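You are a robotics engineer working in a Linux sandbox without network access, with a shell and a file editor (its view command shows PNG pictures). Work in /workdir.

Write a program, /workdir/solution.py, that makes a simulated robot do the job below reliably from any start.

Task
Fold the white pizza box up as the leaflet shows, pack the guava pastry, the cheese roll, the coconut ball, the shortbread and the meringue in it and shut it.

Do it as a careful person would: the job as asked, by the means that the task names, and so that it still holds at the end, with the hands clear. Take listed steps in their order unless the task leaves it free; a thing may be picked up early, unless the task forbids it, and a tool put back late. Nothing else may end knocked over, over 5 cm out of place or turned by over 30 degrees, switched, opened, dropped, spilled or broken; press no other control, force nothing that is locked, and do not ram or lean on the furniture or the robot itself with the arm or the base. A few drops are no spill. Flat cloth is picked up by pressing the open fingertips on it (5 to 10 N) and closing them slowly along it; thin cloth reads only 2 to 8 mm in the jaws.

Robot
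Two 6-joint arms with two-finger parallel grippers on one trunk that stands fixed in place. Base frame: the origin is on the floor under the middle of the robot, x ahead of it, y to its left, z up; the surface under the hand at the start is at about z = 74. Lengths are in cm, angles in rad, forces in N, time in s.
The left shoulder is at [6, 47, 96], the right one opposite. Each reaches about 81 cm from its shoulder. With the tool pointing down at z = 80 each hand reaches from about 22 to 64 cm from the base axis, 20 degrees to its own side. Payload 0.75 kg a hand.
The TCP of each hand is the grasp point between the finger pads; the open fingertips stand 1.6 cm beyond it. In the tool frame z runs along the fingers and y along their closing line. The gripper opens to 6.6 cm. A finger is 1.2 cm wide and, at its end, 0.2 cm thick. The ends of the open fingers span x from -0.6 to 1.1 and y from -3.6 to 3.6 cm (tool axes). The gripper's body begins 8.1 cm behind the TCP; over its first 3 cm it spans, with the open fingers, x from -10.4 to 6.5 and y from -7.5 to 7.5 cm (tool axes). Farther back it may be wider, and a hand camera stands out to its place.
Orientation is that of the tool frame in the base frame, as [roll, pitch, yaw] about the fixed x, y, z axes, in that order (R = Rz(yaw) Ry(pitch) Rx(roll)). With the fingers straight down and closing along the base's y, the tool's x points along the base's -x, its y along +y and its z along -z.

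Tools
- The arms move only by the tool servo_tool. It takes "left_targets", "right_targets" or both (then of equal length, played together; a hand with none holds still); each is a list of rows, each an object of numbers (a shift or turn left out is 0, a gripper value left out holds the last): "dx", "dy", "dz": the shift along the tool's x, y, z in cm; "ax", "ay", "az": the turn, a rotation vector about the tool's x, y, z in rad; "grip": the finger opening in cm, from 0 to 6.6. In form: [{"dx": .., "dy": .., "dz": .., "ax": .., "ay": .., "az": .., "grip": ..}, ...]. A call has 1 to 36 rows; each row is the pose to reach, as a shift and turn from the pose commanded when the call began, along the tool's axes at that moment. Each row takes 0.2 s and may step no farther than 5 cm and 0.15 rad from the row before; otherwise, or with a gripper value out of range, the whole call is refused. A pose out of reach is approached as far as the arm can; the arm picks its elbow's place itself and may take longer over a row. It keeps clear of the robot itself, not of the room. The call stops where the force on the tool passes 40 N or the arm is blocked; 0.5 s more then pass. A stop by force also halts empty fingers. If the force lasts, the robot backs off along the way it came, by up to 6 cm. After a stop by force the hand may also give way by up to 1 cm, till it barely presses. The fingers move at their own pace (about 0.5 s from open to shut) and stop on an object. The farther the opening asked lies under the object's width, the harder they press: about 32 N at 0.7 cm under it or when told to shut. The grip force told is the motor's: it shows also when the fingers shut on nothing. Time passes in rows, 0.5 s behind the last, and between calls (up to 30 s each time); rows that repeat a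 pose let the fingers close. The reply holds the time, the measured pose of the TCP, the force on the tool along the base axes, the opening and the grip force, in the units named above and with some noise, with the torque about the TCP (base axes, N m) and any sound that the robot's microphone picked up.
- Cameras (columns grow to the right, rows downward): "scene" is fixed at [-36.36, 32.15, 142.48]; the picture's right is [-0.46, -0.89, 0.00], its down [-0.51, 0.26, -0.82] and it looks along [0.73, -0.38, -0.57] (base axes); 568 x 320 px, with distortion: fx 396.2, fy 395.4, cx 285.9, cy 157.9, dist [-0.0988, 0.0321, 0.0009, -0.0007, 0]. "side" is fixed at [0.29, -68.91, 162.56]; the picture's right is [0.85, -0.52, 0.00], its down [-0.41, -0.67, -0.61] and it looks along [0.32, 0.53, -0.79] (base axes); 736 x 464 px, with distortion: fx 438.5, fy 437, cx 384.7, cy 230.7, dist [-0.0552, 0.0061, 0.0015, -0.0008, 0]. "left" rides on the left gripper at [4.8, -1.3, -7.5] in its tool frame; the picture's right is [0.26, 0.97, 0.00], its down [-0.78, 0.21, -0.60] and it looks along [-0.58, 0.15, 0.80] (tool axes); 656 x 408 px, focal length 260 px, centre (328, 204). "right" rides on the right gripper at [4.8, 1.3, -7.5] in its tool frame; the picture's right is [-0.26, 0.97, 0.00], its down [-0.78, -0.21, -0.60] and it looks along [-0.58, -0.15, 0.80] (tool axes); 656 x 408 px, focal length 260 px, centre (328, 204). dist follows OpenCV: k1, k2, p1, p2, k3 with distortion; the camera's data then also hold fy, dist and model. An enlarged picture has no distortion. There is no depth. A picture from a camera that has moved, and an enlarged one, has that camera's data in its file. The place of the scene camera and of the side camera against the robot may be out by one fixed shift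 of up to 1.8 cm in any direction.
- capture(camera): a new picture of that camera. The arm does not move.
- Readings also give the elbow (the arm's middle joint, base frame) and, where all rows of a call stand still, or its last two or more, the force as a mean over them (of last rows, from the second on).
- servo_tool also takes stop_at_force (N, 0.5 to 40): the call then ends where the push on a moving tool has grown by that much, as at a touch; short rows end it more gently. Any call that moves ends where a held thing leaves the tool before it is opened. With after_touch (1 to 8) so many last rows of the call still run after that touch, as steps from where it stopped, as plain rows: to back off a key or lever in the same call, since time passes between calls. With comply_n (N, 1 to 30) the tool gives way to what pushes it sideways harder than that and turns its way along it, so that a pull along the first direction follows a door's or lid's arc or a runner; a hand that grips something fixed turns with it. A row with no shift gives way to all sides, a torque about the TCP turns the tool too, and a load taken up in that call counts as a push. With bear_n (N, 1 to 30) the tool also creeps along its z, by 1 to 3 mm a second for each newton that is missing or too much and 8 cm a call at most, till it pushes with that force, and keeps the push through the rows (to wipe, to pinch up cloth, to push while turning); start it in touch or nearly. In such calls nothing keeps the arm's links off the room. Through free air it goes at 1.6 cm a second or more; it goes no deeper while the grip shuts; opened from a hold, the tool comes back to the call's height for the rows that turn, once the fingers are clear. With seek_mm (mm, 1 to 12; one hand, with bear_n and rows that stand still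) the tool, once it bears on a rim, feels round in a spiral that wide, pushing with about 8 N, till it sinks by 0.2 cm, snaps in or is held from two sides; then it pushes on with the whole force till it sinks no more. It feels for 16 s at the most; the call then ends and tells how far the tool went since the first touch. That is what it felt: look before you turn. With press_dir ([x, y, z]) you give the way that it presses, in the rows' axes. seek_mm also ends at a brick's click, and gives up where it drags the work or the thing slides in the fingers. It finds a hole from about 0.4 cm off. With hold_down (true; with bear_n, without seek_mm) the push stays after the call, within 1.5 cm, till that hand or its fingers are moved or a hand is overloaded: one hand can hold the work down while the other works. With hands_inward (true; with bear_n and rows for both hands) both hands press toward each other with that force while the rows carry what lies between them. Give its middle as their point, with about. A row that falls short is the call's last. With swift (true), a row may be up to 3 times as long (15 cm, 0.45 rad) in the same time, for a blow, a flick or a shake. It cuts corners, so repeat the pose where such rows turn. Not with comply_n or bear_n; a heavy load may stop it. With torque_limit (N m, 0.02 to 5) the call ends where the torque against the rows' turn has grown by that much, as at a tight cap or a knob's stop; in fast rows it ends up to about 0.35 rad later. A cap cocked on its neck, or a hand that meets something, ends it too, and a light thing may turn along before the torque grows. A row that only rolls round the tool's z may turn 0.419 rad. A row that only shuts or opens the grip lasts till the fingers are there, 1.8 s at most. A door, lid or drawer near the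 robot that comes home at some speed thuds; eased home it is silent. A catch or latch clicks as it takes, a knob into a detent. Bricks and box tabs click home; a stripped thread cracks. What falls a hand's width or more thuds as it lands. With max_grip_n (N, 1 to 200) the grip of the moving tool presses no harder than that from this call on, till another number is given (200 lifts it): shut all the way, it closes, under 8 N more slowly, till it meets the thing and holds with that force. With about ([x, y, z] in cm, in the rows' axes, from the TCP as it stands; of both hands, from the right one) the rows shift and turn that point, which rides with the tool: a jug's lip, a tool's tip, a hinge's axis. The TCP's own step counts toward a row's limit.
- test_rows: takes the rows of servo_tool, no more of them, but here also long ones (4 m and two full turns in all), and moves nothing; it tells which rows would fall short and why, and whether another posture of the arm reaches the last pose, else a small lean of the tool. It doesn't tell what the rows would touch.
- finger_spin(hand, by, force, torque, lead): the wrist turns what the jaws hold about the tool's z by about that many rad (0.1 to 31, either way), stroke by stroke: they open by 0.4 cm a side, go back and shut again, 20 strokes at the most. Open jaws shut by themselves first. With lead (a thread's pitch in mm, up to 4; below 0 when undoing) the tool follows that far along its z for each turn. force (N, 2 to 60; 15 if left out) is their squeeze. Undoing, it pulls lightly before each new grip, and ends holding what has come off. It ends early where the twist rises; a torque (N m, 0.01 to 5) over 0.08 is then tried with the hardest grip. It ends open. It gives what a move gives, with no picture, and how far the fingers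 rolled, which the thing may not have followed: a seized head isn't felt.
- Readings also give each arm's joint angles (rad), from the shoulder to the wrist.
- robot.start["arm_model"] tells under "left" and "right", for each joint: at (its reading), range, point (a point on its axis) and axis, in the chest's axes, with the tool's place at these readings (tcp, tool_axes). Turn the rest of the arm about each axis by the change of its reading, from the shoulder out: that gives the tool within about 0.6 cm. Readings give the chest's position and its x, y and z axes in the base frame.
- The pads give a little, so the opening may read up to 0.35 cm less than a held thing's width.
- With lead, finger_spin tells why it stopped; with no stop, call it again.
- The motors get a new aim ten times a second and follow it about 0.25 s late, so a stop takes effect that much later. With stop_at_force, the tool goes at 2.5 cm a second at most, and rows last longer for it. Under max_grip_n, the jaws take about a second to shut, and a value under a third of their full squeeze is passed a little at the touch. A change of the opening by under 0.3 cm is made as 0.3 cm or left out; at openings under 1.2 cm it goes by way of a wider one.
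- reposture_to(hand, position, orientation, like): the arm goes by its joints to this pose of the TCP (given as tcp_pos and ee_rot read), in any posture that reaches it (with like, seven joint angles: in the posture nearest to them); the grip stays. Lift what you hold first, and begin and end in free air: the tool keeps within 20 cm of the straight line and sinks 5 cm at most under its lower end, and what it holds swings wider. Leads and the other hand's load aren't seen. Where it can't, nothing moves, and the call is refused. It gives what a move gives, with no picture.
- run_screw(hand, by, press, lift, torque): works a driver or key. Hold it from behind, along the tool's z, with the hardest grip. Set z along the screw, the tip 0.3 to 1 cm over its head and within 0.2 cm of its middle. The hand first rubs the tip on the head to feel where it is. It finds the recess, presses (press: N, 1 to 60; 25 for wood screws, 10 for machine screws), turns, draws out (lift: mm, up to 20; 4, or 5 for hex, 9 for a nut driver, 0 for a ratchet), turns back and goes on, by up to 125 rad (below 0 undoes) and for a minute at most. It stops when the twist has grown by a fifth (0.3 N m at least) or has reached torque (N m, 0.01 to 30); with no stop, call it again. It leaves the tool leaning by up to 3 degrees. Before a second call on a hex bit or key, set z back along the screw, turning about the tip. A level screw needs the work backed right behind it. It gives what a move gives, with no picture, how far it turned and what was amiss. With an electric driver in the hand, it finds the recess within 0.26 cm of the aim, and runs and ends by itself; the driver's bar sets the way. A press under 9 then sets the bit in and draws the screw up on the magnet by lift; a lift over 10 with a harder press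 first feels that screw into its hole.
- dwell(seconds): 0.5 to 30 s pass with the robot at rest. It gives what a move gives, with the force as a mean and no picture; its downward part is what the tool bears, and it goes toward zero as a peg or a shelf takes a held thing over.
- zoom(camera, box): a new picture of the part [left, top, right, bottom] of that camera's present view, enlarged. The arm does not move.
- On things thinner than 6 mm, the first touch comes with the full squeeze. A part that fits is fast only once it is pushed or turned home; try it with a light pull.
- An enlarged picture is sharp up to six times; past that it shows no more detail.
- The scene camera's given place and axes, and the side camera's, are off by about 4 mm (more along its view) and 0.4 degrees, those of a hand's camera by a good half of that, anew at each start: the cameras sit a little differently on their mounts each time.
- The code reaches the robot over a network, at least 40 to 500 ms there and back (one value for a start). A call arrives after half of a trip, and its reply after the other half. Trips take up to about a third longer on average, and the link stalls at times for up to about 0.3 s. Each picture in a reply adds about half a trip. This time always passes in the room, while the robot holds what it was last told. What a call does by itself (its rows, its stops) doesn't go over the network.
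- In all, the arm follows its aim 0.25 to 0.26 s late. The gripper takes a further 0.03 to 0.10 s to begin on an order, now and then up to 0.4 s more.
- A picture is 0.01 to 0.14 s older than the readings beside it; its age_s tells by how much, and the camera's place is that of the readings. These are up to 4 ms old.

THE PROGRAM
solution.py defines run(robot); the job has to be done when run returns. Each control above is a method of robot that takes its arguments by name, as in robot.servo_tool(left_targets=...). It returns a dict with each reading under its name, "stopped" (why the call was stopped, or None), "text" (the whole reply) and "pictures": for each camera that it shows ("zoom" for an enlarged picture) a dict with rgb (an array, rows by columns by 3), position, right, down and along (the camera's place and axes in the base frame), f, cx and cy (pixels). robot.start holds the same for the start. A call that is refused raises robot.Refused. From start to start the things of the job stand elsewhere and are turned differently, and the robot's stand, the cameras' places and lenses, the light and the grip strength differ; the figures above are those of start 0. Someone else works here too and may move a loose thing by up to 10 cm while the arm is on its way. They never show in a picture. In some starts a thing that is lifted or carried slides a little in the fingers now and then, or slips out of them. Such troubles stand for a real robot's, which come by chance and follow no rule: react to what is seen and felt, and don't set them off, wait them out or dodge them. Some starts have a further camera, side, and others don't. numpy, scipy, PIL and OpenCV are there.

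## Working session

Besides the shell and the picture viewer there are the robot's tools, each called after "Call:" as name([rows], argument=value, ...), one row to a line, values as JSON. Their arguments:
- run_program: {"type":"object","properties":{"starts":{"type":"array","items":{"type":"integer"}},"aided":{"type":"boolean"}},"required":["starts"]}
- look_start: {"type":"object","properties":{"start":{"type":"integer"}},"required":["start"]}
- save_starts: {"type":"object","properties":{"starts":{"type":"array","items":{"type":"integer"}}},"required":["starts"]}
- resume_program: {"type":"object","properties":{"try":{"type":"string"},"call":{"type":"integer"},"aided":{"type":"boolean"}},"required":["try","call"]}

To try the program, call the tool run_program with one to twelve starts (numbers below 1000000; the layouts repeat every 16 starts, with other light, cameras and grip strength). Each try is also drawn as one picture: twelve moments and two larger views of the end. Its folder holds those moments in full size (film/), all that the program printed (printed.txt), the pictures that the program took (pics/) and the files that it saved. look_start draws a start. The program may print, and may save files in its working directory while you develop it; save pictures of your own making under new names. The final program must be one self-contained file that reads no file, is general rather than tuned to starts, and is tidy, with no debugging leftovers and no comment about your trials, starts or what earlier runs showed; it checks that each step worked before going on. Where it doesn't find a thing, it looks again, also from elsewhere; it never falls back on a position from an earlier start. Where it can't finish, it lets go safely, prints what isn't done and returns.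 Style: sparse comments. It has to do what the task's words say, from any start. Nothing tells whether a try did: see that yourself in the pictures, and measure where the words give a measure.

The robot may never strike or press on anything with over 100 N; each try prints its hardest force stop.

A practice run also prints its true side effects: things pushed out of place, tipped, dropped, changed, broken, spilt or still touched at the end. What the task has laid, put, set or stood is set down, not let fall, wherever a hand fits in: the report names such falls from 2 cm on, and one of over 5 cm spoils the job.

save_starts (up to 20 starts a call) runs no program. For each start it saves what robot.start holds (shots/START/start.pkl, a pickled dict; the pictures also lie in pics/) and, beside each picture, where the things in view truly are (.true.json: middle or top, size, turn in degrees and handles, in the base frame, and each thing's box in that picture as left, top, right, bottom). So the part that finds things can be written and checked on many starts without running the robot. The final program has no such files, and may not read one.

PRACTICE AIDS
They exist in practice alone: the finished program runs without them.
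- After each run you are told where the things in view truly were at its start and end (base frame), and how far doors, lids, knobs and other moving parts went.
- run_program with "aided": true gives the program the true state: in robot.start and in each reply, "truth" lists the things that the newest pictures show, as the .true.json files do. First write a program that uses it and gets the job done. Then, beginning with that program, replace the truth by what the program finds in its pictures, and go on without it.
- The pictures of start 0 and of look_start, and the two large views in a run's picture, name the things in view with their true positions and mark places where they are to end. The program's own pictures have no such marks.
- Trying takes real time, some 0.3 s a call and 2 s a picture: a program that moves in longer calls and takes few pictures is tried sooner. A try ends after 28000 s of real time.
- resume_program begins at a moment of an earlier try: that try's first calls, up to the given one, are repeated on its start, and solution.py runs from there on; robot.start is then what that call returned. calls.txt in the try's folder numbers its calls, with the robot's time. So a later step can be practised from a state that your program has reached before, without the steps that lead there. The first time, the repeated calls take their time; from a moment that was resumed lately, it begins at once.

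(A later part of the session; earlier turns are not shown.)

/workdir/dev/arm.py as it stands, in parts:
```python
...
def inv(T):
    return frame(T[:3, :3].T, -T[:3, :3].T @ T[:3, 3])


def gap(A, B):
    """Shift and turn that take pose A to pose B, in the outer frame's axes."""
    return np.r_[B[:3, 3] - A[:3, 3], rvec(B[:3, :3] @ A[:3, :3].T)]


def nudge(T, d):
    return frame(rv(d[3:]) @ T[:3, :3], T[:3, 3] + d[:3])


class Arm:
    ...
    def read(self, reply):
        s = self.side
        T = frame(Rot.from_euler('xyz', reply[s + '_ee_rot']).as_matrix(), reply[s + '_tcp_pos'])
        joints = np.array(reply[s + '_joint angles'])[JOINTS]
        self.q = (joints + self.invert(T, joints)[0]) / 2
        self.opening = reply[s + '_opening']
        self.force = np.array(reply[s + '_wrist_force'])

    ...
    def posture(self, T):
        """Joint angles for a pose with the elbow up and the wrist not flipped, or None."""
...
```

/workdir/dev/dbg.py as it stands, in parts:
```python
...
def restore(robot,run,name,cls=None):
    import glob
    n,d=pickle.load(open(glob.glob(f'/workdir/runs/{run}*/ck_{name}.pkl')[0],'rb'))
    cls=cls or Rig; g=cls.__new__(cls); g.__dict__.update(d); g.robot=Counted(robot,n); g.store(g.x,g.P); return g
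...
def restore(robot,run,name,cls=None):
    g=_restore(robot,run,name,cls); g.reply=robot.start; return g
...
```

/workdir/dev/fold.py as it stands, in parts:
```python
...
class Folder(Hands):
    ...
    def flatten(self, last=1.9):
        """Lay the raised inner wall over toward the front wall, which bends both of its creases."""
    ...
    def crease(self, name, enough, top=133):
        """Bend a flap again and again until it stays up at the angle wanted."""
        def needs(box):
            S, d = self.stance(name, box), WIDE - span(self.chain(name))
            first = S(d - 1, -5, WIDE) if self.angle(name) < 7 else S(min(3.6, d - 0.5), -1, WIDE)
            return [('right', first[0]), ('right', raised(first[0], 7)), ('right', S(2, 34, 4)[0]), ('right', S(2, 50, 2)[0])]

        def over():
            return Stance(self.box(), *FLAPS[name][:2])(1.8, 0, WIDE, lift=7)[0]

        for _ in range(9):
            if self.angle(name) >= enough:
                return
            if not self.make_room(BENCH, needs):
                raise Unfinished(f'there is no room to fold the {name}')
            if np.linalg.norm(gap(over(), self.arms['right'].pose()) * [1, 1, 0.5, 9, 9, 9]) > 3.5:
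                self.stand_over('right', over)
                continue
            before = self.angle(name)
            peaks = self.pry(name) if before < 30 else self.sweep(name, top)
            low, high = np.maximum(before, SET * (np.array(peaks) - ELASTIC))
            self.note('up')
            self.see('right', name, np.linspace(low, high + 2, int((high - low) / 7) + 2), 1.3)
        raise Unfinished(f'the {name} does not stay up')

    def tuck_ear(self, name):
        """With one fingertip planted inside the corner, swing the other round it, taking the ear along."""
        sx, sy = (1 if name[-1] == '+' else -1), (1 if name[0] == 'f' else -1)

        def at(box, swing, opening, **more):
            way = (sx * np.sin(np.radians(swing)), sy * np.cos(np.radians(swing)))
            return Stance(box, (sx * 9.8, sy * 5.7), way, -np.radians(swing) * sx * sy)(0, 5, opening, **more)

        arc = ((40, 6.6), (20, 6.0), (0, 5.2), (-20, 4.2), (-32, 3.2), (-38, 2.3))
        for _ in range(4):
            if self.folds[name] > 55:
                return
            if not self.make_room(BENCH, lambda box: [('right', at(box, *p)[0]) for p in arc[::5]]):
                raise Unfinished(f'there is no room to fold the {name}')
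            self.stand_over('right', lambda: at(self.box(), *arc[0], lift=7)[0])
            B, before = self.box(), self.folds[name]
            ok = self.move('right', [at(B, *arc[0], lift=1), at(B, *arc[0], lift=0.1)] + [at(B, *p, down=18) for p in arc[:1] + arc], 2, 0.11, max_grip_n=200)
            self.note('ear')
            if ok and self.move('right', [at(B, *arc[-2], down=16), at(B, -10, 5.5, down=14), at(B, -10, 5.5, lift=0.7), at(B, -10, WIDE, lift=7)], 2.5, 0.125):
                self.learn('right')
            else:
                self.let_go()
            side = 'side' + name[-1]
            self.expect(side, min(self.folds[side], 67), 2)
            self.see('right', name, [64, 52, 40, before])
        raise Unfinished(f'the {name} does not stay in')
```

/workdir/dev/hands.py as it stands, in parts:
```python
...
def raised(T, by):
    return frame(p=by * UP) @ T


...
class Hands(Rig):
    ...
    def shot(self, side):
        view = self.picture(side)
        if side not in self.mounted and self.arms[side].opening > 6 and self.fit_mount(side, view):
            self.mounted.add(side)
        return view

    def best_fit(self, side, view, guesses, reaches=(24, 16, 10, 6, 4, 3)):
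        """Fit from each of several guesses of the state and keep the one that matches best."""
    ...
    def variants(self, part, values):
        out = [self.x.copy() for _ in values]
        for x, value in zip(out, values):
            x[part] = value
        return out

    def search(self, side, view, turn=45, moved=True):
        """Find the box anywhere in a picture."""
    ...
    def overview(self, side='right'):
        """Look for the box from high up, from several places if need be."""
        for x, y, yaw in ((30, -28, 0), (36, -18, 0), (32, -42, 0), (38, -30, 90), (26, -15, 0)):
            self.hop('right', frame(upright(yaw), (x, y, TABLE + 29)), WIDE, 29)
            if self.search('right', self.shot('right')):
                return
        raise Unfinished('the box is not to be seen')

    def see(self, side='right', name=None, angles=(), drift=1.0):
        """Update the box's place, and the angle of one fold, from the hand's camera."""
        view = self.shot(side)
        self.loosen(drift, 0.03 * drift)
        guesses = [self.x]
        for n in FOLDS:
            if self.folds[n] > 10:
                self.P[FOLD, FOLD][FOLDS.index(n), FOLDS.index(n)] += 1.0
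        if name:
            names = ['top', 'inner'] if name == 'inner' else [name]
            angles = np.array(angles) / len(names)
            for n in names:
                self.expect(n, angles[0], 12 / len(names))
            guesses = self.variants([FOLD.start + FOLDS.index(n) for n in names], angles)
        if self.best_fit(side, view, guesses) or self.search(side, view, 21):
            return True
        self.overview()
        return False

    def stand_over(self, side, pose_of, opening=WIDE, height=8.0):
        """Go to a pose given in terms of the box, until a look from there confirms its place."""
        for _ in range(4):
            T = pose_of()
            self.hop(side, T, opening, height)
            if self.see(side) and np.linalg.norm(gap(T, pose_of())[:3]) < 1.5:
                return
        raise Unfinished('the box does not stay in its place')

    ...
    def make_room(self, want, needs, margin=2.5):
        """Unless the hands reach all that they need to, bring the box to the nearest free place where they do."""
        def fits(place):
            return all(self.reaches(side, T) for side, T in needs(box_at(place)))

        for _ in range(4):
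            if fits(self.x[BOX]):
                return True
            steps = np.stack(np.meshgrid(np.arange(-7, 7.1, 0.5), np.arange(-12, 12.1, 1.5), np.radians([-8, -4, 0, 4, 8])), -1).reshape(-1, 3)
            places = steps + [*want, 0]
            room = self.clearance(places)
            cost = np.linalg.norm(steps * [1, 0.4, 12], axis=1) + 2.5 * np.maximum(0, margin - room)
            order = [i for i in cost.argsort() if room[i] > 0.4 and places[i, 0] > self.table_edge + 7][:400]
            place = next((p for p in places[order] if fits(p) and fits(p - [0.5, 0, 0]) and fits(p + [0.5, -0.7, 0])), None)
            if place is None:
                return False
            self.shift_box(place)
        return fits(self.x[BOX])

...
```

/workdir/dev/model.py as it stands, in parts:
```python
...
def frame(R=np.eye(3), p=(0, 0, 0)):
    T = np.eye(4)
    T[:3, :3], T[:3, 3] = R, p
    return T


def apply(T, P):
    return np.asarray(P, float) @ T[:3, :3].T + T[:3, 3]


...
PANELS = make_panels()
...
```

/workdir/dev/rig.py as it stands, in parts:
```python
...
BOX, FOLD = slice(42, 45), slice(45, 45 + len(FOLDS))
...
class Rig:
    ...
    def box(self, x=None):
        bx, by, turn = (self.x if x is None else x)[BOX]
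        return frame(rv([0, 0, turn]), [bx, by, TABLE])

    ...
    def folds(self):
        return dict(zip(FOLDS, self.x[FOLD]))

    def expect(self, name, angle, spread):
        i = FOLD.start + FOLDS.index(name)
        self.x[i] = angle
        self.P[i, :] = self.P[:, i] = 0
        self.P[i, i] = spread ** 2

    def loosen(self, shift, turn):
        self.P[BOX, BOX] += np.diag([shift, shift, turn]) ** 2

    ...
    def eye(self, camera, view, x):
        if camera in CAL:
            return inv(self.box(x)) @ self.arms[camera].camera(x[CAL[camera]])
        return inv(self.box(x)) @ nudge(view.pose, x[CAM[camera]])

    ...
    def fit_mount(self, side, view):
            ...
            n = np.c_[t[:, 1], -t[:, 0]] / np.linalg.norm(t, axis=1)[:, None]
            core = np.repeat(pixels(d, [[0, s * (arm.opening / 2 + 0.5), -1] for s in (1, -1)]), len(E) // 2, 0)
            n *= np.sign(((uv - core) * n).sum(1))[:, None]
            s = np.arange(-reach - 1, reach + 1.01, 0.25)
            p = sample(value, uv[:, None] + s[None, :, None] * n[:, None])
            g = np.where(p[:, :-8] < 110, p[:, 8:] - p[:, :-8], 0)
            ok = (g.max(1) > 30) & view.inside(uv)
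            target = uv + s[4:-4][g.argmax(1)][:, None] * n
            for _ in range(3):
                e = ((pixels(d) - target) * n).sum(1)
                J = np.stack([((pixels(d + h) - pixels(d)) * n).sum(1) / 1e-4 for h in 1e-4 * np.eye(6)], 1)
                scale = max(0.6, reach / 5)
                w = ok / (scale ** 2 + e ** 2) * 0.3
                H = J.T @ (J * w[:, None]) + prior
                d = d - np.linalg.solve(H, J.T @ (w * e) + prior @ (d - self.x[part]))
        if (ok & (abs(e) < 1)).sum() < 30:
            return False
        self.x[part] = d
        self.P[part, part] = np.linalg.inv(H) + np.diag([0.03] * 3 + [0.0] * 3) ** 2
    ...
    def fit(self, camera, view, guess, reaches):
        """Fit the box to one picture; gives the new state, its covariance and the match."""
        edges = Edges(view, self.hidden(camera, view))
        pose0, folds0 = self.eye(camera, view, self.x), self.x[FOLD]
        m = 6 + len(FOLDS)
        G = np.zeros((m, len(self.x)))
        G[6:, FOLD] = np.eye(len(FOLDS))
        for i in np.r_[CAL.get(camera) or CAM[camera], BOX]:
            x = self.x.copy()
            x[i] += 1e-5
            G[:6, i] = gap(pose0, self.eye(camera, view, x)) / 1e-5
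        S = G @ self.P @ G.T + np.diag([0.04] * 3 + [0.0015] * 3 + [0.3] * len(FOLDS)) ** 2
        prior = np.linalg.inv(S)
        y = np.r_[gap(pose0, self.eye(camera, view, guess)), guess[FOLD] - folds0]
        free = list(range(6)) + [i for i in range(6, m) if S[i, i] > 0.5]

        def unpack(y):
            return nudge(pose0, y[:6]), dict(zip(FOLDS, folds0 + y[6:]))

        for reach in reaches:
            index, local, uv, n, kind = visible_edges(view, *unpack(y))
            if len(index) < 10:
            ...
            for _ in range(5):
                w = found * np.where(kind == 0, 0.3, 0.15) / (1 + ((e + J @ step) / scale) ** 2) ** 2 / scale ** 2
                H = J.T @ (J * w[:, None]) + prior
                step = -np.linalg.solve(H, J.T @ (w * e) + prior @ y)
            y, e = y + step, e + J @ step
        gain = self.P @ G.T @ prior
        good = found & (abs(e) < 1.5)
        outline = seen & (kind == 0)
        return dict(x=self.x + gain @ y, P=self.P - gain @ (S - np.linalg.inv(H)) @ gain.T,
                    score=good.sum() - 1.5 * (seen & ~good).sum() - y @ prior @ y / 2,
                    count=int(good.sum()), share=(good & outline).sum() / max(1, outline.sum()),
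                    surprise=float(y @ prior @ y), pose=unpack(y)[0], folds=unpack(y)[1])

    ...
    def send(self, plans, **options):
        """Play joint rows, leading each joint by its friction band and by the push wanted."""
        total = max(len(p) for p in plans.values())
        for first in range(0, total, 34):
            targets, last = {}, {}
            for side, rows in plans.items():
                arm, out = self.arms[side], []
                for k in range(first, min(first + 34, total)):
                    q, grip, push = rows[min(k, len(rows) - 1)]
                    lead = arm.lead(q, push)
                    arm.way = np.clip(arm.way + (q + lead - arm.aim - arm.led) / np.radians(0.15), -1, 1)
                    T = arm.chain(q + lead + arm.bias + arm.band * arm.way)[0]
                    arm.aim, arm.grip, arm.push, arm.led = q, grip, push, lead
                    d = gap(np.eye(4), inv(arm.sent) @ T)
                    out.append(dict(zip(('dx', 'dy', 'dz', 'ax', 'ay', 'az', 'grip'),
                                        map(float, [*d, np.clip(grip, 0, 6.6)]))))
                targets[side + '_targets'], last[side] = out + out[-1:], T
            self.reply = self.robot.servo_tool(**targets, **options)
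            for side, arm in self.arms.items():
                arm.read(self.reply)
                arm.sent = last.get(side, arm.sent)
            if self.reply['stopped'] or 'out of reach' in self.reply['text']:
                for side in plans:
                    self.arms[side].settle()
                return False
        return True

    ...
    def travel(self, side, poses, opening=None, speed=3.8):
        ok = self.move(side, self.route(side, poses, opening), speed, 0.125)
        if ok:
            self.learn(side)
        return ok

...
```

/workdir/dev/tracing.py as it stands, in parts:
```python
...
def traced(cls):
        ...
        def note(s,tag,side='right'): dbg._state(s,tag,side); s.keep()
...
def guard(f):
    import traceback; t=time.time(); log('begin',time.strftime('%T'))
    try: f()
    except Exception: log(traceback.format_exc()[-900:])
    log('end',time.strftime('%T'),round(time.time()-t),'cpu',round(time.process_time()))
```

View /workdir/v.png

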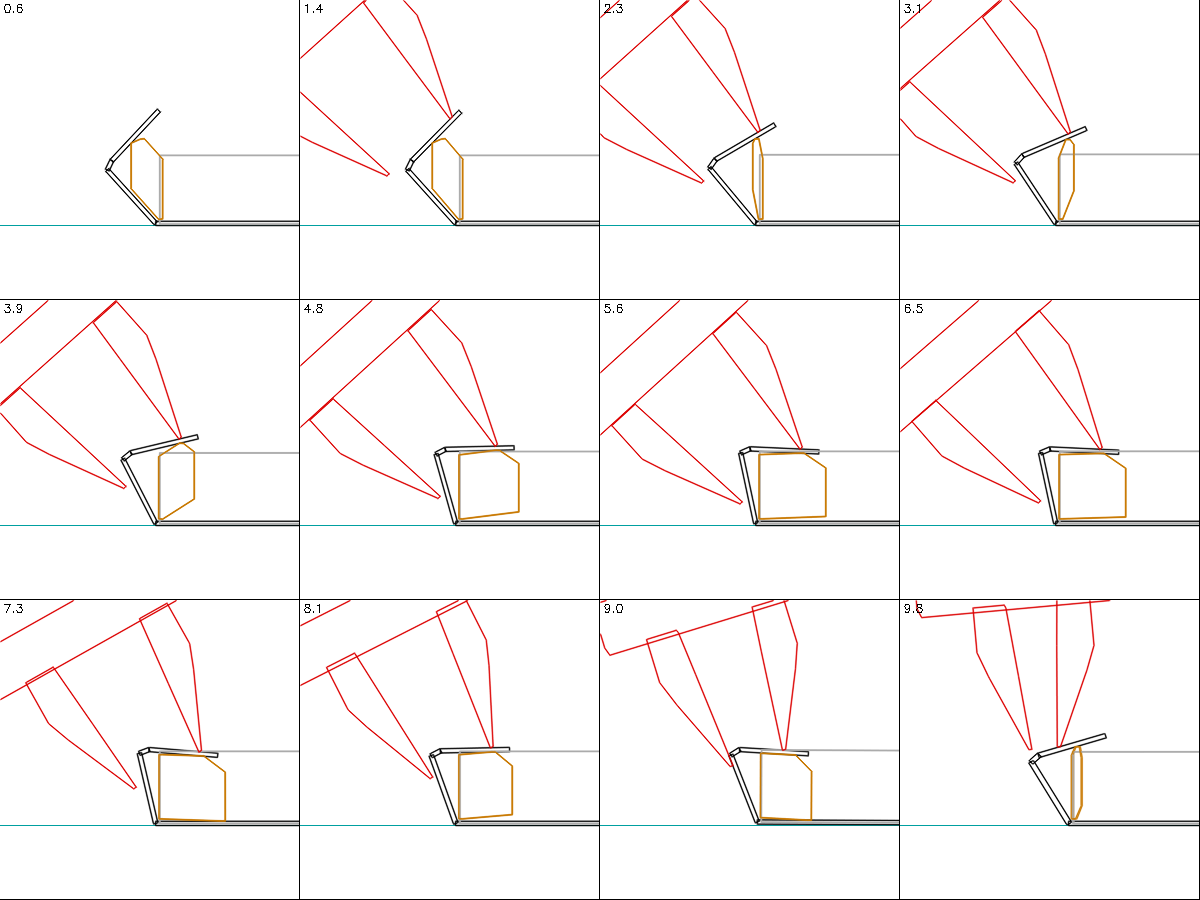

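```bash
cd /workdir/dev; python - <<'EOF'
import re
s=open('rig.py').read()
s=s.replace("""        pose0, folds0 = self.eye(camera, view, self.x), self.x[FOLD]
""","""        pose0, folds0 = self.eye(camera, view, self.x), guess[FOLD]
""")
s=s.replace("y = np.r_[gap(pose0, self.eye(camera, view, guess)), guess[FOLD] - folds0]","y = np.r_[gap(pose0, self.eye(camera, view, guess)), 0 * folds0]")
s=s.replace("return dict(x=self.x + gain @ y,","return dict(x=np.r_[self.x[:FOLD.start], folds0] + gain @ y,")
s=s.replace("""                    d = gap(np.eye(4), inv(arm.sent) @ T)
""","""                    d = gap(np.eye(4), inv(arm.sent) @ T)
                    step = gap(before, frame(rv(d[3:]), d[:3]))
                    step /= max(1.0, np.linalg.norm(step[:3]) / 4.9, np.linalg.norm(step[3:]) / 0.147)
                    before = nudge(before, step)
                    d, T = gap(np.eye(4), before), arm.sent @ before
""")
s=s.replace("arm, out = self.arms[side], []","arm, out, before = self.arms[side], [], np.eye(4)")
open('rig.py','w').write(s)
s=open('hands.py').read()
a=s.index("    def see(self"); b=s.index("    def stand_over")
s=s[:a]+'''    def see(self, side='right', guesses=({},), drift=1.0):
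        """Update the box's place from the hand's camera; guesses are rival sets of changed folds."""
        view = self.shot(side)
        self.loosen(drift, 0.03 * drift)
        self.P[FOLD, FOLD] += np.diag(self.x[FOLD] > 10)
        for name in guesses[0]:
            self.expect(name, guesses[0][name], 6)
        states = self.variants(FOLD, [list({**self.folds, **guess}.values()) for guess in guesses])
        if self.best_fit(side, view, states):
            return True
        shifts = [apply(self.box(), step)[:2] for step in ((2, 0, 0), (-2, 0, 0), (0, 2, 0), (0, -2, 0))]
        if self.best_fit(side, view, [np.r_[x[:BOX.start], shift, x[BOX.stop - 1:]] for x in states for shift in shifts]):
            return True
        if self.search(side, view, 21):
            return True
        self.overview()
        return False

'''+s[b:]
s=s.replace("""        for _ in range(3):
            if self.travel(side, before + after + [T], opening):
""","""        before, after = ([P for P in (raised(V, -by) for V in via for by in (0, 1.5, 3, 6, 12)) if arm.posture(P) is not None][:1]
                         for via in (before, after))
        for _ in range(3):
            if self.travel(side, before + after + [T], opening):
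""")
s=s.replace("""np.radians([-8, -4, 0, 4, 8])), -1).reshape(-1, 3)
""","""turns), -1).reshape(-1, 3)
""").replace("""            steps = np.stack(""","""            turns = np.radians([-8, -4, 0, 4, 8]) if max(self.folds['side+'], self.folds['side-']) > 55 else self.x[BOX][2:]
            steps = np.stack(""")
open('hands.py','w').write(s)
s=open('fold.py').read()
s=s.replace("""            self.see('right', name, np.linspace(low, high + 2, int((high - low) / 7) + 2), 1.3)
""","""            angles = np.linspace(low, high + 2, int((high - low) / 9) + 2)
            guesses = [{name: a} for a in angles]
            if name == 'top':
                guesses = [{'top': a - b, 'inner': b} for a in angles for b in {max(0, self.folds['inner']), a / 2}]
            if name == 'front':
                guesses = [{'front': a, **{e: max(self.folds[e], 56 + a / 3) for e in ('fear+', 'fear-')}} for a in angles]
            self.see('right', guesses, 1.3)
""")
s=s.replace("self.see('right', name, [64, 52, 40, before])","self.see('right', [{name: a} for a in (64, 52, 40, before)])")
open('fold.py','w').write(s)
EOF
grep -n "def send" -A32 rig.py | head -50; cat /workdir/runs/029_start8/log.txt | tail -22 | cut -c1-250; tail -3 /workdir/runs/029_start8/calls.txt
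```

```text
224:    def send(self, plans, **options):
225-        """Play joint rows, leading each joint by its friction band and by the push wanted."""
226-        total = max(len(p) for p in plans.values())
227-        for first in range(0, total, 34):
228-            targets, last = {}, {}
229-            for side, rows in plans.items():
230-                arm, out, before = self.arms[side], [], np.eye(4)
231-                for k in range(first, min(first + 34, total)):
232-                    q, grip, push = rows[min(k, len(rows) - 1)]
233-                    lead = arm.lead(q, push)
234-                    arm.way = np.clip(arm.way + (q + lead - arm.aim - arm.led) / np.radians(0.15), -1, 1)
235-                    T = arm.chain(q + lead + arm.bias + arm.band * arm.way)[0]
236-                    arm.aim, arm.grip, arm.push, arm.led = q, grip, push, lead
237-                    d = gap(np.eye(4), inv(arm.sent) @ T)
238-                    step = gap(before, frame(rv(d[3:]), d[:3]))
239-                    step /= max(1.0, np.linalg.norm(step[:3]) / 4.9, np.linalg.norm(step[3:]) / 0.147)
240-                    before = nudge(before, step)
241-                    d, T = gap(np.eye(4), before), arm.sent @ before
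242-                    out.append(dict(zip(('dx', 'dy', 'dz', 'ax', 'ay', 'az', 'grip'),
243-                                        map(float, [*d, np.clip(grip, 0, 6.6)]))))
244-                targets[side + '_targets'], last[side] = out + out[-1:], T
245-            self.reply = self.robot.servo_tool(**targets, **options)
246-            for side, arm in self.arms.items():
247-                arm.read(self.reply)
248-                arm.sent = last.get(side, arm.sent)
249-            if self.reply['stopped'] or 'out of reach' in self.reply['text']:
250-                for side in plans:
251-                    self.arms[side].settle()
252-                return False
253-        return True
254-
255-    def move(self, side, path, speed=2.5, spin=0.11, **options):
256-        return self.send({side: self.plan(self.arms[side], path, speed, spin)}, **options)
press     #98 t224 r (0.2 19.8 0.0) (0.2 13.2 0.2) e(0.2 -0.2 -0.1) F(4 7 27) w6.53/0 box(45.1 -31.4 -2.0 0.0 0.0) top=16 fear+=62 fear-=65 side+=64 side-=68 bear+=66
close     #99 t225 r (0.2 19.3 0.1) (0.1 13.2 0.2) e(0.2 -0.1 -0.1) F(6 8 16) w6.12/8 box(45.1 -31.4 -2.0 0.0 0.0) top=16 fear+=62 fear-=65 side+=64 side-=68 bear+=66
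tilt      #100 t227 r (0.2 18.7 2.2) (0.2 13.4 0.3) e(0.2 -0.1 -0.1) F(4 7 16) w5.55/8 box(45.1 -31.5 -1.0 0.0 0.0) inner=7 top=35 fear+=62 fear-=65 side+=64 side-=68 bear+=66
tilt      #101 t229 r (0.1 16.7 3.9) (0.1 13.6 0.4) e(0.1 0.2 -0.1) F(6 7 19) w4.65/8 box(45.1 -32.3 0.0 0.0 0.0) inner=15 top=53 fear+=62 fear-=65 side+=64 side-=68 bear+=66
up        #102 t233 r (-0.1 20.0 6.9) (-0.1 13.4 7.0) e(-0.1 0.0 -0.3) F(-0 1 -4) w6.60/0 box(45.0 -32.5 0.0 0.1 0.0) top=21 fear+=62 fear-=65 side+=64 side-=68 bear+=66
   ok r #103 n96 s0.88 u2 at(44.2 -32.0 -0.1) off(-0.8 0.5 -0.1) top=12!21 inner=10!-1
press     #104 t236 r (0.0 19.5 0.0) (-0.0 13.0 0.2) e(-0.0 -0.2 -0.1) F(-2 0 25) w6.53/0 box(45.0 -32.5 0.0 0.1 0.0) top=21 fear+=62 fear-=65 side+=64 side-=68
close     #105 t238 r (0.0 19.0 0.1) (-0.0 13.0 0.2) e(0.0 -0.2 -0.1) F(1 5 17) w6.09/8 box(45.0 -32.5 0.0 0.1 0.0) top=21 fear+=62 fear-=65 side+=64 side-=68 bear+=66
tilt      #106 t240 r (-0.0 18.2 2.1) (-0.0 13.2 0.3) e(-0.0 -0.2 -0.1) F(2 6 13) w5.32/5 box(45.0 -32.7 0.0 0.1 0.0) inner=7 top=41 fear+=62 fear-=65 side+=64 side-=68 bear+=66
tilt      #107 t242 r (-0.1 16.3 3.7) (-0.0 13.3 0.4) e(-0.0 0.1 -0.1) F(3 6 20) w4.43/8 box(45.1 -33.5 1.0 0.0 0.0) inner=13 top=60 fear+=62 fear-=65 side+=64 side-=68 bear+=66
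up        #108 t246 r (0.0 19.8 7.1) (0.1 13.2 7.1) e(0.0 0.0 -0.2) F(-0 -1 -4) w6.60/0 box(45.1 -33.6 1.0 0.1 0.0) top=28 fear+=62 fear-=65 side+=64 side-=68 bear+=66
   ok r #109 n99 s0.88 u2 at(44.3 -33.1 0.8) off(-0.8 0.5 -0.2) top=16!28 inner=13!0
press     #110 t250 r (0.1 19.2 0.1) (0.0 12.6 0.2) e(0.0 -0.3 -0.1) F(0 4 25) w6.55/0 box(45.1 -33.6 1.0 0.1 0.0) top=28 fear+=62 fear-=65 side+=64 side-=68 bear+=66
close     #111 t251 r (0.0 18.1 0.1) (-0.0 12.6 0.2) e(0.0 -0.5 -0.1) F(4 5 15) w5.50/4 box(45.1 -33.6 1.0 0.1 0.0) inner=3 top=37 fear+=62 fear-=65 side+=64 side-=68 bear+=66
tilt      #112 t253 r (0.1 15.9 1.4) (0.1 12.6 0.3) e(0.1 -1.1 -0.4) F(3 3 13) w3.49/0 box(45.1 -33.6 1.0 0.1 0.0) inner=11 top=75 fear+=62 fear-=65 side+=64 side-=68 bear+=66
up        #113 t256 r (-0.0 19.4 7.2) (-0.0 12.8 7.2) e(-0.0 -0.0 -0.1) F(3 2 -3) w6.60/0 box(45.0 -33.8 0.0 0.1 0.0) top=36 fear+=62 fear-=65 side+=64 side-=68 bear+=66
   ok r #114 n105 s0.87 u2 at(44.0 -33.4 0.7) off(-1.0 0.4 0.7) top=21!36 inner=19!1
sweep 2.1 145 #115 t263 r (0.2 13.1 1.7) (0.2 12.0 0.4) e(0.2 -0.3 -0.1) F(6 5 19) w1.72/0 box(45.0 -33.8 1.0 0.1 0.0) inner=7 top=130 fear-=82 fear+=82 side-=68 side+=64 bear+=66
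up        #116 t268 r (0.1 18.9 7.3) (0.1 12.3 7.3) e(0.1 -0.1 0.0) F(1 1 -4) w6.58/0 box(45.0 -34.2 1.0 0.1 0.0) top=70 fear+=63 fear-=66 side+=64 side-=68 bear+=65
   ok r #117 n179 s0.86 u1 at(44.2 -33.7 0.9) off(-0.8 0.5 -0.1) top=38!70 inner=36!1
done      #117 t268 r (-0.0 19.2 7.3) (-0.1 12.7 7.3) e(0.1 -0.1 0.0) F(1 1 -4) w6.58/0 box(45.0 -34.2 1.0 0.1 0.0) top=70 fear+=63 fear-=66 side+=64 side-=68 bear+=65
end 08:03:23 523 cpu 16
115 263.2 s servo_tool
116 267.5 s servo_tool
117 267.8 s capture
```

```bash
cd /workdir; cat > solution.py <<'EOF'
import sys; sys.path[:0]=['/workdir/dev','/workdir/exp']
from tracing import *
from fold import *
def run(robot):
    g=restore(robot,'029_start8','117',traced(Folder))
    def go():
        g.expect('top',70,3); g.expect('inner',1,3)
        g.flatten(); g.note('up')
        g.see('right',[{'top':70,'inner':a,'front':0} for a in (0,12,24,36)])
        g.crease('front',42,95)
        g.note('done')
    guard(go)
EOF
```

```text
(no output)
```

Call:
resume_program(try="029_start8", call=117, aided=true)

```text
start 8: the program ran to its end; ended at 350 s after 31 calls; force stops 0; side effects: none; picture: runs/031_start8/film.png
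truly, at the start (base frame, cm): white pizza box middle [43.4, -13.2, 74.1], turned -178.0 degrees; guava pastry middle [43.5, 31.8, 75.4], turned 164.0 degrees; white pizza box inside top [43.4, -13.4, 74.3], turned -178.0 degrees; cheese roll middle [35.3, 33.9, 75.5], turned 164.0 degrees; coconut ball middle [40.5, 23.6, 75.8], turned 159.0 degrees; shortbread middle [31.5, 23.7, 75.3], turned 159.0 degrees; meringue middle [37.4, 15.5, 75.9], turned 161.0 degrees; white pizza box right front ear middle [29.4, -1.5, 74.1], turned to -0.0 degrees (shut 90.0, open 0.0); white pizza box front wall middle [43.0, -1.1, 74.1], turned to -0.0 degrees (shut 90.0, open 0.0); white pizza box right side middle [29.9, -13.7, 74.1], turned to 0.0 degrees (shut 90.0, open 0.0); white pizza box wall top middle [42.9, 1.6, 74.1], turned to -0.0 degrees (shut 90.0, open 0.0); white pizza box inner wall middle [42.8, 4.3, 74.1], turned to 0.0 degrees (shut 90.0, open 0.0); white pizza box right back ear middle [30.3, -25.7, 74.1], turned to 0.0 degrees (shut 90.0, open 0.0); white pizza box back wall middle [43.9, -25.3, 74.1], turned to -0.0 degrees (shut 90.0, open 0.0); white pizza box left front ear middle [56.5, -0.5, 74.1], turned to -0.0 degrees (shut 90.0, open 0.0); white pizza box left side middle [57.0, -12.7, 74.1], turned to 0.0 degrees (shut 90.0, open 0.0)
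truly, at the end (base frame, cm): white pizza box middle [44.8, -36.1, 74.1], turned -178.0 degrees; guava pastry middle [43.5, 31.8, 75.4], turned 164.0 degrees; white pizza box inside top [44.8, -36.2, 74.3], turned -178.0 degrees; cheese roll middle [35.3, 33.9, 75.5], turned 164.0 degrees; coconut ball middle [40.5, 23.6, 75.8], turned 159.0 degrees; shortbread middle [31.5, 23.7, 75.3], turned 159.0 degrees; meringue middle [37.4, 15.5, 75.9], turned 161.0 degrees; white pizza box inner wall middle [44.3, -24.1, 80.4], turned to -0.2 degrees (shut 90.0, open 0.0); white pizza box wall top middle [44.3, -23.1, 77.9], turned to 65.1 degrees (shut 90.0, open 0.0); white pizza box front wall middle [44.4, -24.7, 75.9], turned to 45.1 degrees (shut 90.0, open 0.0); white pizza box left front ear middle [54.1, -25.1, 77.4], turned to 65.3 degrees (shut 90.0, open 0.0); white pizza box left side middle [56.9, -35.6, 76.4], turned to 66.0 degrees (shut 90.0, open 0.0); white pizza box right side middle [32.8, -36.5, 76.4], turned to 69.2 degrees (shut 90.0, open 0.0); white pizza box left back ear middle [55.1, -46.1, 77.3], turned to 65.3 degrees (shut 90.0, open 0.0); white pizza box right back ear middle [35.5, -47.0, 77.2], turned to 61.6 degrees (shut 90.0, open 0.0); white pizza box back wall middle [45.3, -48.1, 74.1], turned to -0.0 degrees (shut 90.0, open 0.0)
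truly, parts that move: white pizza box right front ear turns from 90 (shut) to 0 (open) degrees: -0 at the start, -8.1 to 127.3 on the way, 67.8 at the end; white pizza box front wall turns from 90 (shut) to 0 (open) degrees: -0 at the start, -0.3 to 90.2 on the way, 45.1 at the end; white pizza box right side turns from 90 (shut) to 0 (open) degrees: 0 at the start, 0 to 138.8 on the way, 69.2 at the end; white pizza box wall top turns from 90 (shut) to 0 (open) degrees: -0 at the start, -0 to 150.5 on the way, 65.1 at the end; white pizza box inner wall turns from 90 (shut) to 0 (open) degrees: 0 at the start, -1 to 14.7 on the way, -0.2 at the end; white pizza box right back ear turns from 90 (shut) to 0 (open) degrees: 0 at the start, -8 to 121.5 on the way, 61.6 at the end; white pizza box back wall turns from 90 (shut) to 0 (open) degrees: -0 at the start, -0.2 to 0.2 on the way, -0 at the end; white pizza box left front ear turns from 90 (shut) to 0 (open) degrees: -0 at the start, -3.7 to 121 on the way, 65.3 at the end
```

```bash
cd /workdir; cut -c1-250 runs/031_start8/log.txt; ls runs/031_start8/pics | tail
```

```text
begin 08:37:50
flatten 4.7 #118 t273 r (-0.1 11.0 1.6) (-0.1 9.8 0.4) e(-0.1 0.1 -0.1) F(5 6 18) w1.71/0 box(45.0 -34.2 1.0 0.1 0.0) inner=9 top=150 fear+=92 fear-=94 side+=64 side-=68 bear+=65
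up        #119 t277 r (0.1 16.3 7.2) (0.1 9.8 7.2) e(0.1 0.0 -0.1) F(1 0 -3) w6.59/0 box(45.0 -34.3 1.0 0.1 0.0) top=78 fear+=63 fear-=66 side+=64 side-=68 bear+=65 bear-=62
   ok r #120 n166 s0.90 u0 at(44.2 -33.8 1.1) off(-0.8 0.5 0.1) front=1 top=69!78 inner=10!2
press     #121 t281 r (0.0 15.5 0.1) (-0.1 8.9 0.2) e(-0.0 -0.2 -0.1) F(2 3 25) w6.54/0 box(45.0 -34.3 1.0 0.1 0.0) top=78 fear+=63 fear-=66 side+=64 side-=68 bear+=65
close     #122 t282 r (0.0 14.5 0.1) (-0.0 9.0 0.2) e(-0.0 -0.4 -0.1) F(4 5 26) w5.57/4 box(45.0 -34.3 1.0 0.1 0.0) top=87 fear+=63 fear-=66 side+=64 side-=68 bear+=65
tilt      #123 t285 r (-0.2 13.5 2.5) (-0.2 8.7 0.4) e(-0.2 -0.3 -0.0) F(2 6 11) w5.27/5 box(44.9 -34.7 1.0 0.0 0.0) front=26 top=89 fear+=64 fear-=66 side+=64 side-=68 bear+=65
tilt      #124 t288 r (-0.1 11.9 4.1) (-0.1 8.7 0.4) e(-0.1 0.1 0.1) F(2 6 24) w4.90/3 box(44.9 -34.9 2.0 0.0 0.0) front=50 top=92 fear+=87 fear-=83 side+=64 side-=68 bear+=65
up        #125 t292 r (0.1 15.4 7.4) (0.0 8.9 7.4) e(0.0 0.1 0.1) F(0 0 -4) w6.47/0 box(44.9 -35.2 2.0 0.1 0.0) top=78 front=21 fear+=63 fear-=66 side+=64 side-=68 bear+=65 bear-=62
   ok r #126 n176 s1.00 u2 at(44.1 -34.7 2.1) off(-0.8 0.5 0.1) front=22 top=69!78 inner=9!0 fear+=63 fear-=65
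press     #127 t296 r (-0.1 14.2 0.1) (-0.2 7.8 0.2) e(-0.1 -0.3 -0.1) F(1 4 26) w6.42/0 box(44.9 -35.2 2.0 0.0 0.0) front=21 top=78 fear-=66 fear+=63 side+=64 side-=68 bear+=65
close     #128 t298 r (-0.1 13.9 0.1) (-0.2 7.8 0.2) e(-0.2 -0.2 -0.0) F(1 5 25) w6.10/4 box(44.9 -35.2 2.0 0.0 0.0) front=21 top=78 fear-=66 fear+=63 side+=64 side-=68 bear+=65
tilt      #129 t300 r (-0.2 12.7 2.6) (-0.1 7.7 0.4) e(-0.2 -0.1 -0.0) F(5 7 14) w5.44/5 box(44.9 -35.3 2.0 0.0 0.0) front=56 top=76 fear-=78 fear+=81 side+=64 side-=68 bear+=65
tilt      #130 t303 r (-0.2 10.6 3.7) (-0.2 7.7 0.5) e(-0.2 -0.0 0.0) F(3 6 19) w4.39/3 box(44.9 -35.4 2.0 0.0 0.0) front=90 top=61 fear-=114 fear+=116 side+=66 side-=69 bear+=65
up        #131 t308 r (-0.2 14.3 7.5) (-0.2 7.7 7.5) e(-0.2 -0.0 0.3) F(0 0 -5) w6.56/0 box(44.8 -36.1 2.0 0.0 0.0) top=65 front=45 fear+=65 fear-=68 side+=66 side-=69 bear+=65 bear-=62
   NO r #132 n112 s0.63 u3 at(44.0 -36.0 2.7) off(-0.8 0.1 0.7) front=38!45 top=67 inner=10!-0 fear+=70!65 bear+=66 fear-=72!68 bear-=62
   NO r #132 n112 s0.63 u3 at(44.0 -36.0 2.7) off(-0.8 0.1 0.7) front=38!45 top=67 inner=10!-0 fear+=70!65 bear+=66 fear-=72!68 bear-=62
   NO r #132 n65 s0.26 u2 at(52.6 -39.1 2.8) off(7.8 -3.0 0.8) front=34!45 top=70!65 inner=9!-0 fear+=67 bear+=66 fear-=67 bear-=62
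   ok r #134 n660 s0.84 u3 at(44.0 -35.5 2.7) off(-0.8 0.6 0.7) front=37!45 top=69!65 inner=9!-0 fear+=66 bear+=66 fear-=67 bear-=62
   NO r #136 n158 s0.56 u1 at(44.0 -35.6 2.5) off(-0.8 0.5 0.5) front=38!45 top=69!65 inner=9!-0
   NO r #136 n158 s0.56 u1 at(44.0 -35.6 2.5) off(-0.8 0.5 0.5) front=38!45 top=69!65 inner=9!-0
   NO r #136 n65 s0.12 u1 at(57.1 -17.6 -19.2) off(12.3 18.5 -21.2) front=37!45 top=69!65 inner=9!-0
   ok r #138 n674 s0.88 u1 at(44.0 -35.5 2.7) off(-0.8 0.6 0.7) front=38!45 top=68!65 inner=9!-0
   NO r #140 n162 s0.56 u1 at(44.0 -35.6 2.4) off(-0.8 0.5 0.4) front=39!45 top=68!65 inner=9!-0
   NO r #140 n165 s0.56 u1 at(44.0 -35.6 2.4) off(-0.8 0.5 0.4) front=39!45 top=68!65 inner=9!-0
   NO r #140 n58 s0.10 u2 at(57.4 -17.5 -22.1) off(12.6 18.6 -24.1) front=38!45 top=68!65 inner=9!-0
   ok r #142 n697 s0.96 u2 at(44.0 -35.5 2.7) off(-0.8 0.6 0.7) front=39!45 top=67 inner=8!-0
   NO r #144 n168 s0.55 u0 at(44.1 -35.6 2.4) off(-0.7 0.5 0.4) front=40!45 top=67 inner=8!-0
   NO r #144 n168 s0.55 u0 at(44.1 -35.6 2.4) off(-0.7 0.5 0.4) front=40!45 top=67 inner=8!-0
   NO r #144 n76 s0.29 u2 at(52.9 -38.4 2.4) off(8.1 -2.3 0.4) front=39!45 top=66 inner=9!-0
   ok r #146 n687 s0.96 u4 at(44.0 -35.5 2.7) off(-0.8 0.6 0.7) front=41!45 top=65 inner=8!-0
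   ok r #148 n168 s0.74 u6 at(44.1 -35.8 2.5) off(-0.7 0.3 0.5) front=43 top=58!65 inner=10!-0
done      #148 t350 r (-0.0 14.8 7.0) (-0.0 8.2 7.1) e(0.1 0.1 -0.2) F(-6 -3 0) w6.56/0 box(44.8 -36.1 2.0 0.0 0.0) top=65 front=45 fear+=65 fear-=68 side+=66 side-=69 bear+=65 bear-=62
end 08:40:40 170 cpu 18
175_right.json
175_right.png
177_right.json
177_right.png
180_right.json
180_right.png
182_right.json
182_right.png
184_right.json
184_right.png
```

View /workdir/runs/031_start8/film.png

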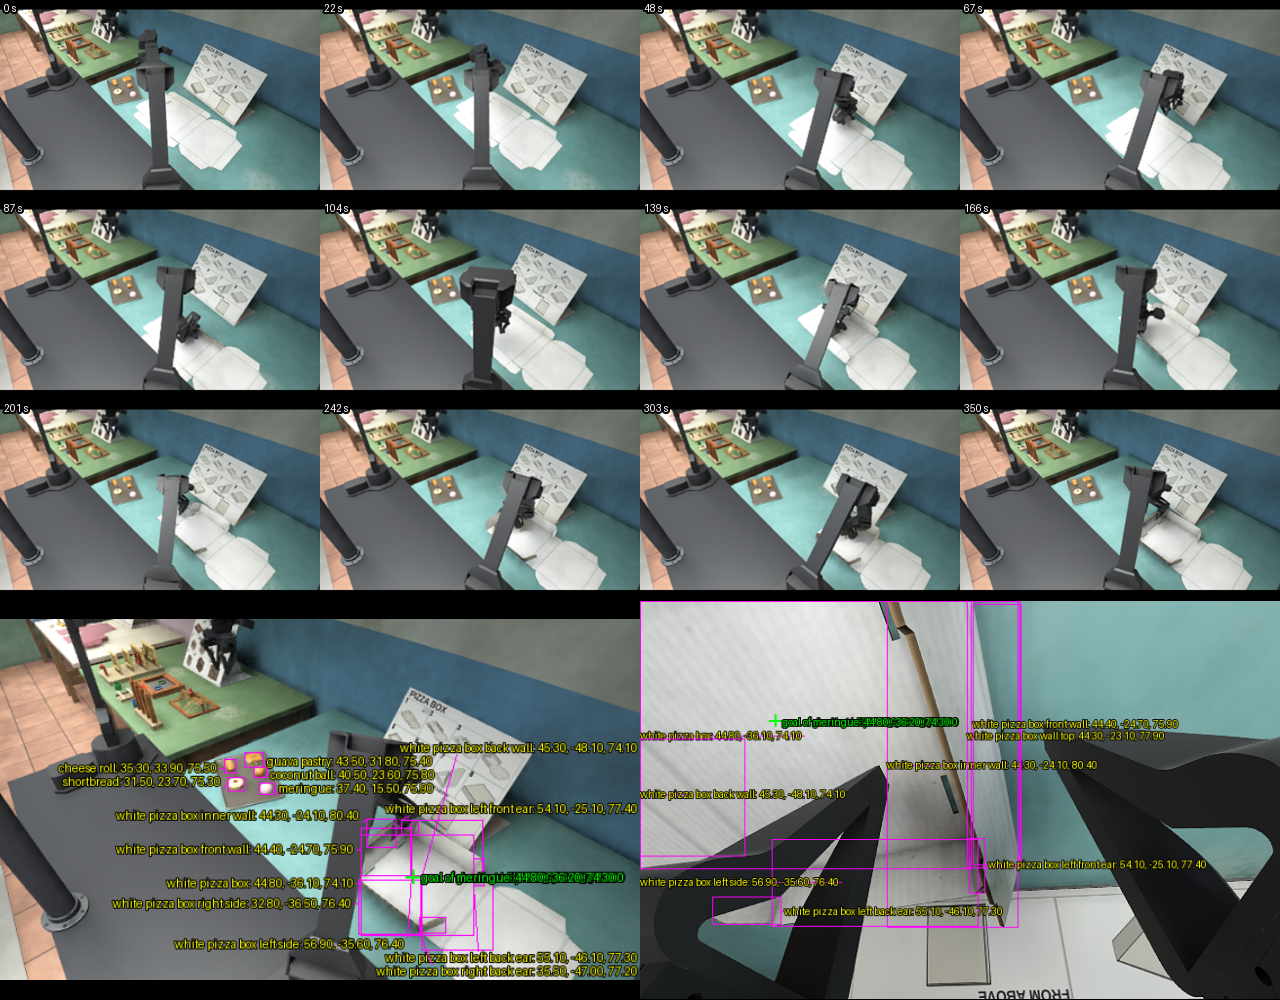

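```bash
cd /workdir/exp; cat > ideal.py <<'EOF'
import sys; sys.path[:0]=['/workdir/dev']
import mujoco
from model import *
def fmt(v): return ' '.join(f'{x:.6g}' for x in np.ravel(v))
def build(muc,k=.8,kear=1):
    use=[n for n in PANELS if n not in('back','lid','flap','wing+','wing-','bear+','bear-')]
    meshes=''.join(f'<mesh name="{n}" vertex="{fmt([[x/100,y/100,z/100] for x,y in PANELS[n][3] for z in(-.14,.14)])}"/>' for n in use)
    def panel(n):
        par,pt,way,poly=PANELS[n]; j=''
        if par:
            a=np.array(poly); on=a[abs((a-pt)@way)<.12]; ln=np.ptp(on@[way[1],-way[0]]); kk=k*ln/18.8*0.573*(kear if 'ear' in n else 1)
            j=f'<joint name="{n}" pos="{fmt([pt[0]/100,pt[1]/100,0])}" axis="{way[1]} {-way[0]} 0" stiffness="{kk}" damping="{kk*.02}" armature="4e-4" range="-.02 2.6" frictionloss="{kk*.02}" solreffriction="0.004 1"/>'
        return f'<body name="{n}">{j}<geom name="{n}" type="mesh" mesh="{n}" density="1800" friction="{muc}"/>'+''.join(panel(c) for c in use if PANELS[c][0]==n)+'</body>'
    m=mujoco.MjModel.from_xml_string(f'<mujoco><compiler angle="radian"/><option timestep="0.001" gravity="0 0 -1" integrator="implicitfast" cone="elliptic" impratio="10"><flag multiccd="enable"/></option><default><geom solref="0.004 1" solimp=".95 .99 .001"/></default><asset>{meshes}</asset><worldbody>{panel("base")}</worldbody><contact><exclude body1="base" body2="front"/><exclude body1="base" body2="side+"/><exclude body1="base" body2="side-"/></contact></mujoco>')
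    return m,mujoco.MjData(m),use[1:]
def trial(muc=.45,side=67,ear=63,top=65,inner=0,front=45,ell=3.8,hold=90,show=False,Fmax=30,kear=1,near=None,early=0):
    m,d,names=build(muc,kear=kear); J={n:m.joint(n).id for n in names}; rest=np.zeros(len(names))
    for n,v in {'side+':side,'side-':side,'fear+':ear,'fear-':ear,'top':top,'inner':inner,'front':front}.items(): rest[J[n]]=np.radians(v)
    d.qpos[:]=rest; d.qpos[J['front']]=np.radians(20); d.qpos[J['top']]=min(rest[J['top']],1.2); peak=rest/.6+np.radians(16.5); k0=m.jnt_stiffness.copy(); out=[]
    m.dof_damping[J['front']]=.5; m.dof_damping[J['top']]=m.dof_damping[J['inner']]=.03
    for i in range(1200):
        t=i*.01; al=np.interp(t,[0,3],[20,hold]); F=np.interp(t,[3.5,11.5],[0,Fmax])+early*np.clip(t-1,0,1)
        peak=np.maximum(peak,d.qpos); m.qpos_spring[:]=.6*(peak-np.radians(16.5)); m.jnt_stiffness[:]=k0*(1-.5*np.clip((peak-np.radians(16.5))/np.radians(15),0,1))
        q=d.qpos; d.qfrc_applied[:]=0; d.qfrc_applied[J['front']]=20*(np.radians(al)-q[J['front']])
        if near: d.qfrc_applied[J['side-']]=.4*(np.radians(near)-q[J['side-']])*3
        d.qfrc_applied[J['inner']]=F*ell/100; d.qfrc_applied[J['top']]=F*(ell+.69*np.cos(q[J['inner']]))/100
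        mujoco.mj_step(m,d,10); f=np.degrees(d.qpos[[J[n] for n in('front','top','inner','side+','fear+')]])
        if i==345: first=f.round().astype(int).tolist()
        if show and i%25==0 and i>290: print(f'{F:.1f}',f.round())
        if f[:3].sum()>250: return first,round(F,1),f.round().astype(int).tolist()
    return first,'JAM',f.round().astype(int).tolist()
if __name__=='__main__':
    for muc in(.2,.3,.45):
        for side in(67,79):
            for top in(30,50,65,78): print(muc,side,top,trial(muc,side,top=top))
EOF
time python ideal.py
```

```text
0.2 67 30 ([89, 28, 0, 66, 96], np.float64(8.0), [89, 94, 69, 89, 89])
0.2 67 50 ([89, 46, -1, 67, 102], np.float64(7.3), [89, 99, 63, 90, 89])
0.2 67 65 ([89, 58, -1, 68, 108], np.float64(6.9), [89, 99, 63, 90, 89])
0.2 67 78 ([89, 66, -1, 70, 114], np.float64(6.6), [89, 99, 62, 90, 89])
0.2 79 30 ([89, 30, 0, 77, 93], np.float64(6.4), [89, 91, 71, 89, 89])
0.2 79 50 ([89, 49, 0, 80, 96], np.float64(6.2), [89, 97, 64, 90, 89])
0.2 79 65 ([89, 63, 0, 83, 96], np.float64(6.2), [89, 99, 62, 90, 89])
0.2 79 78 ([89, 75, 0, 87, 91], np.float64(6.2), [89, 99, 62, 90, 89])
0.3 67 30 ([89, 28, 0, 66, 96], np.float64(9.2), [89, 92, 70, 89, 89])
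0.3 67 50 ([89, 46, -1, 66, 103], np.float64(9.0), [89, 99, 64, 90, 89])
0.3 67 65 ([89, 58, -1, 68, 109], np.float64(18.8), [90, 90, 82, 89, 89])
0.3 67 78 ([89, 67, -1, 70, 115], 'JAM', [88, 82, 21, 92, 117])
0.3 79 30 ([89, 30, 0, 76, 93], np.float64(6.5), [89, 90, 71, 89, 89])
0.3 79 50 ([89, 48, 0, 78, 97], np.float64(6.3), [89, 96, 65, 90, 89])
0.3 79 65 ([89, 62, 0, 81, 100], np.float64(6.2), [89, 99, 62, 90, 89])
0.3 79 78 ([89, 73, -1, 84, 99], np.float64(6.2), [89, 99, 62, 90, 89])
0.45 67 30 ([89, 27, 0, 65, 96], 'JAM', [89, 50, 63, 92, 112])
0.45 67 50 ([89, 46, -1, 65, 103], 'JAM', [88, 67, 37, 92, 124])
0.45 67 65 ([89, 59, -1, 67, 110], 'JAM', [87, 84, 15, 92, 129])
0.45 67 78 ([89, 68, -1, 70, 116], 'JAM', [87, 88, 10, 92, 132])
0.45 79 30 ([89, 29, 0, 75, 94], np.float64(6.7), [89, 87, 75, 89, 90])
0.45 79 50 ([89, 47, 0, 76, 98], np.float64(6.3), [89, 95, 67, 89, 89])
0.45 79 65 ([89, 60, -1, 77, 103], np.float64(6.2), [89, 99, 62, 90, 89])
0.45 79 78 ([89, 71, -1, 79, 109], np.float64(6.2), [89, 99, 62, 90, 89])
real	0m4.933s
user	0m4.539s
sys	0m0.237s
```

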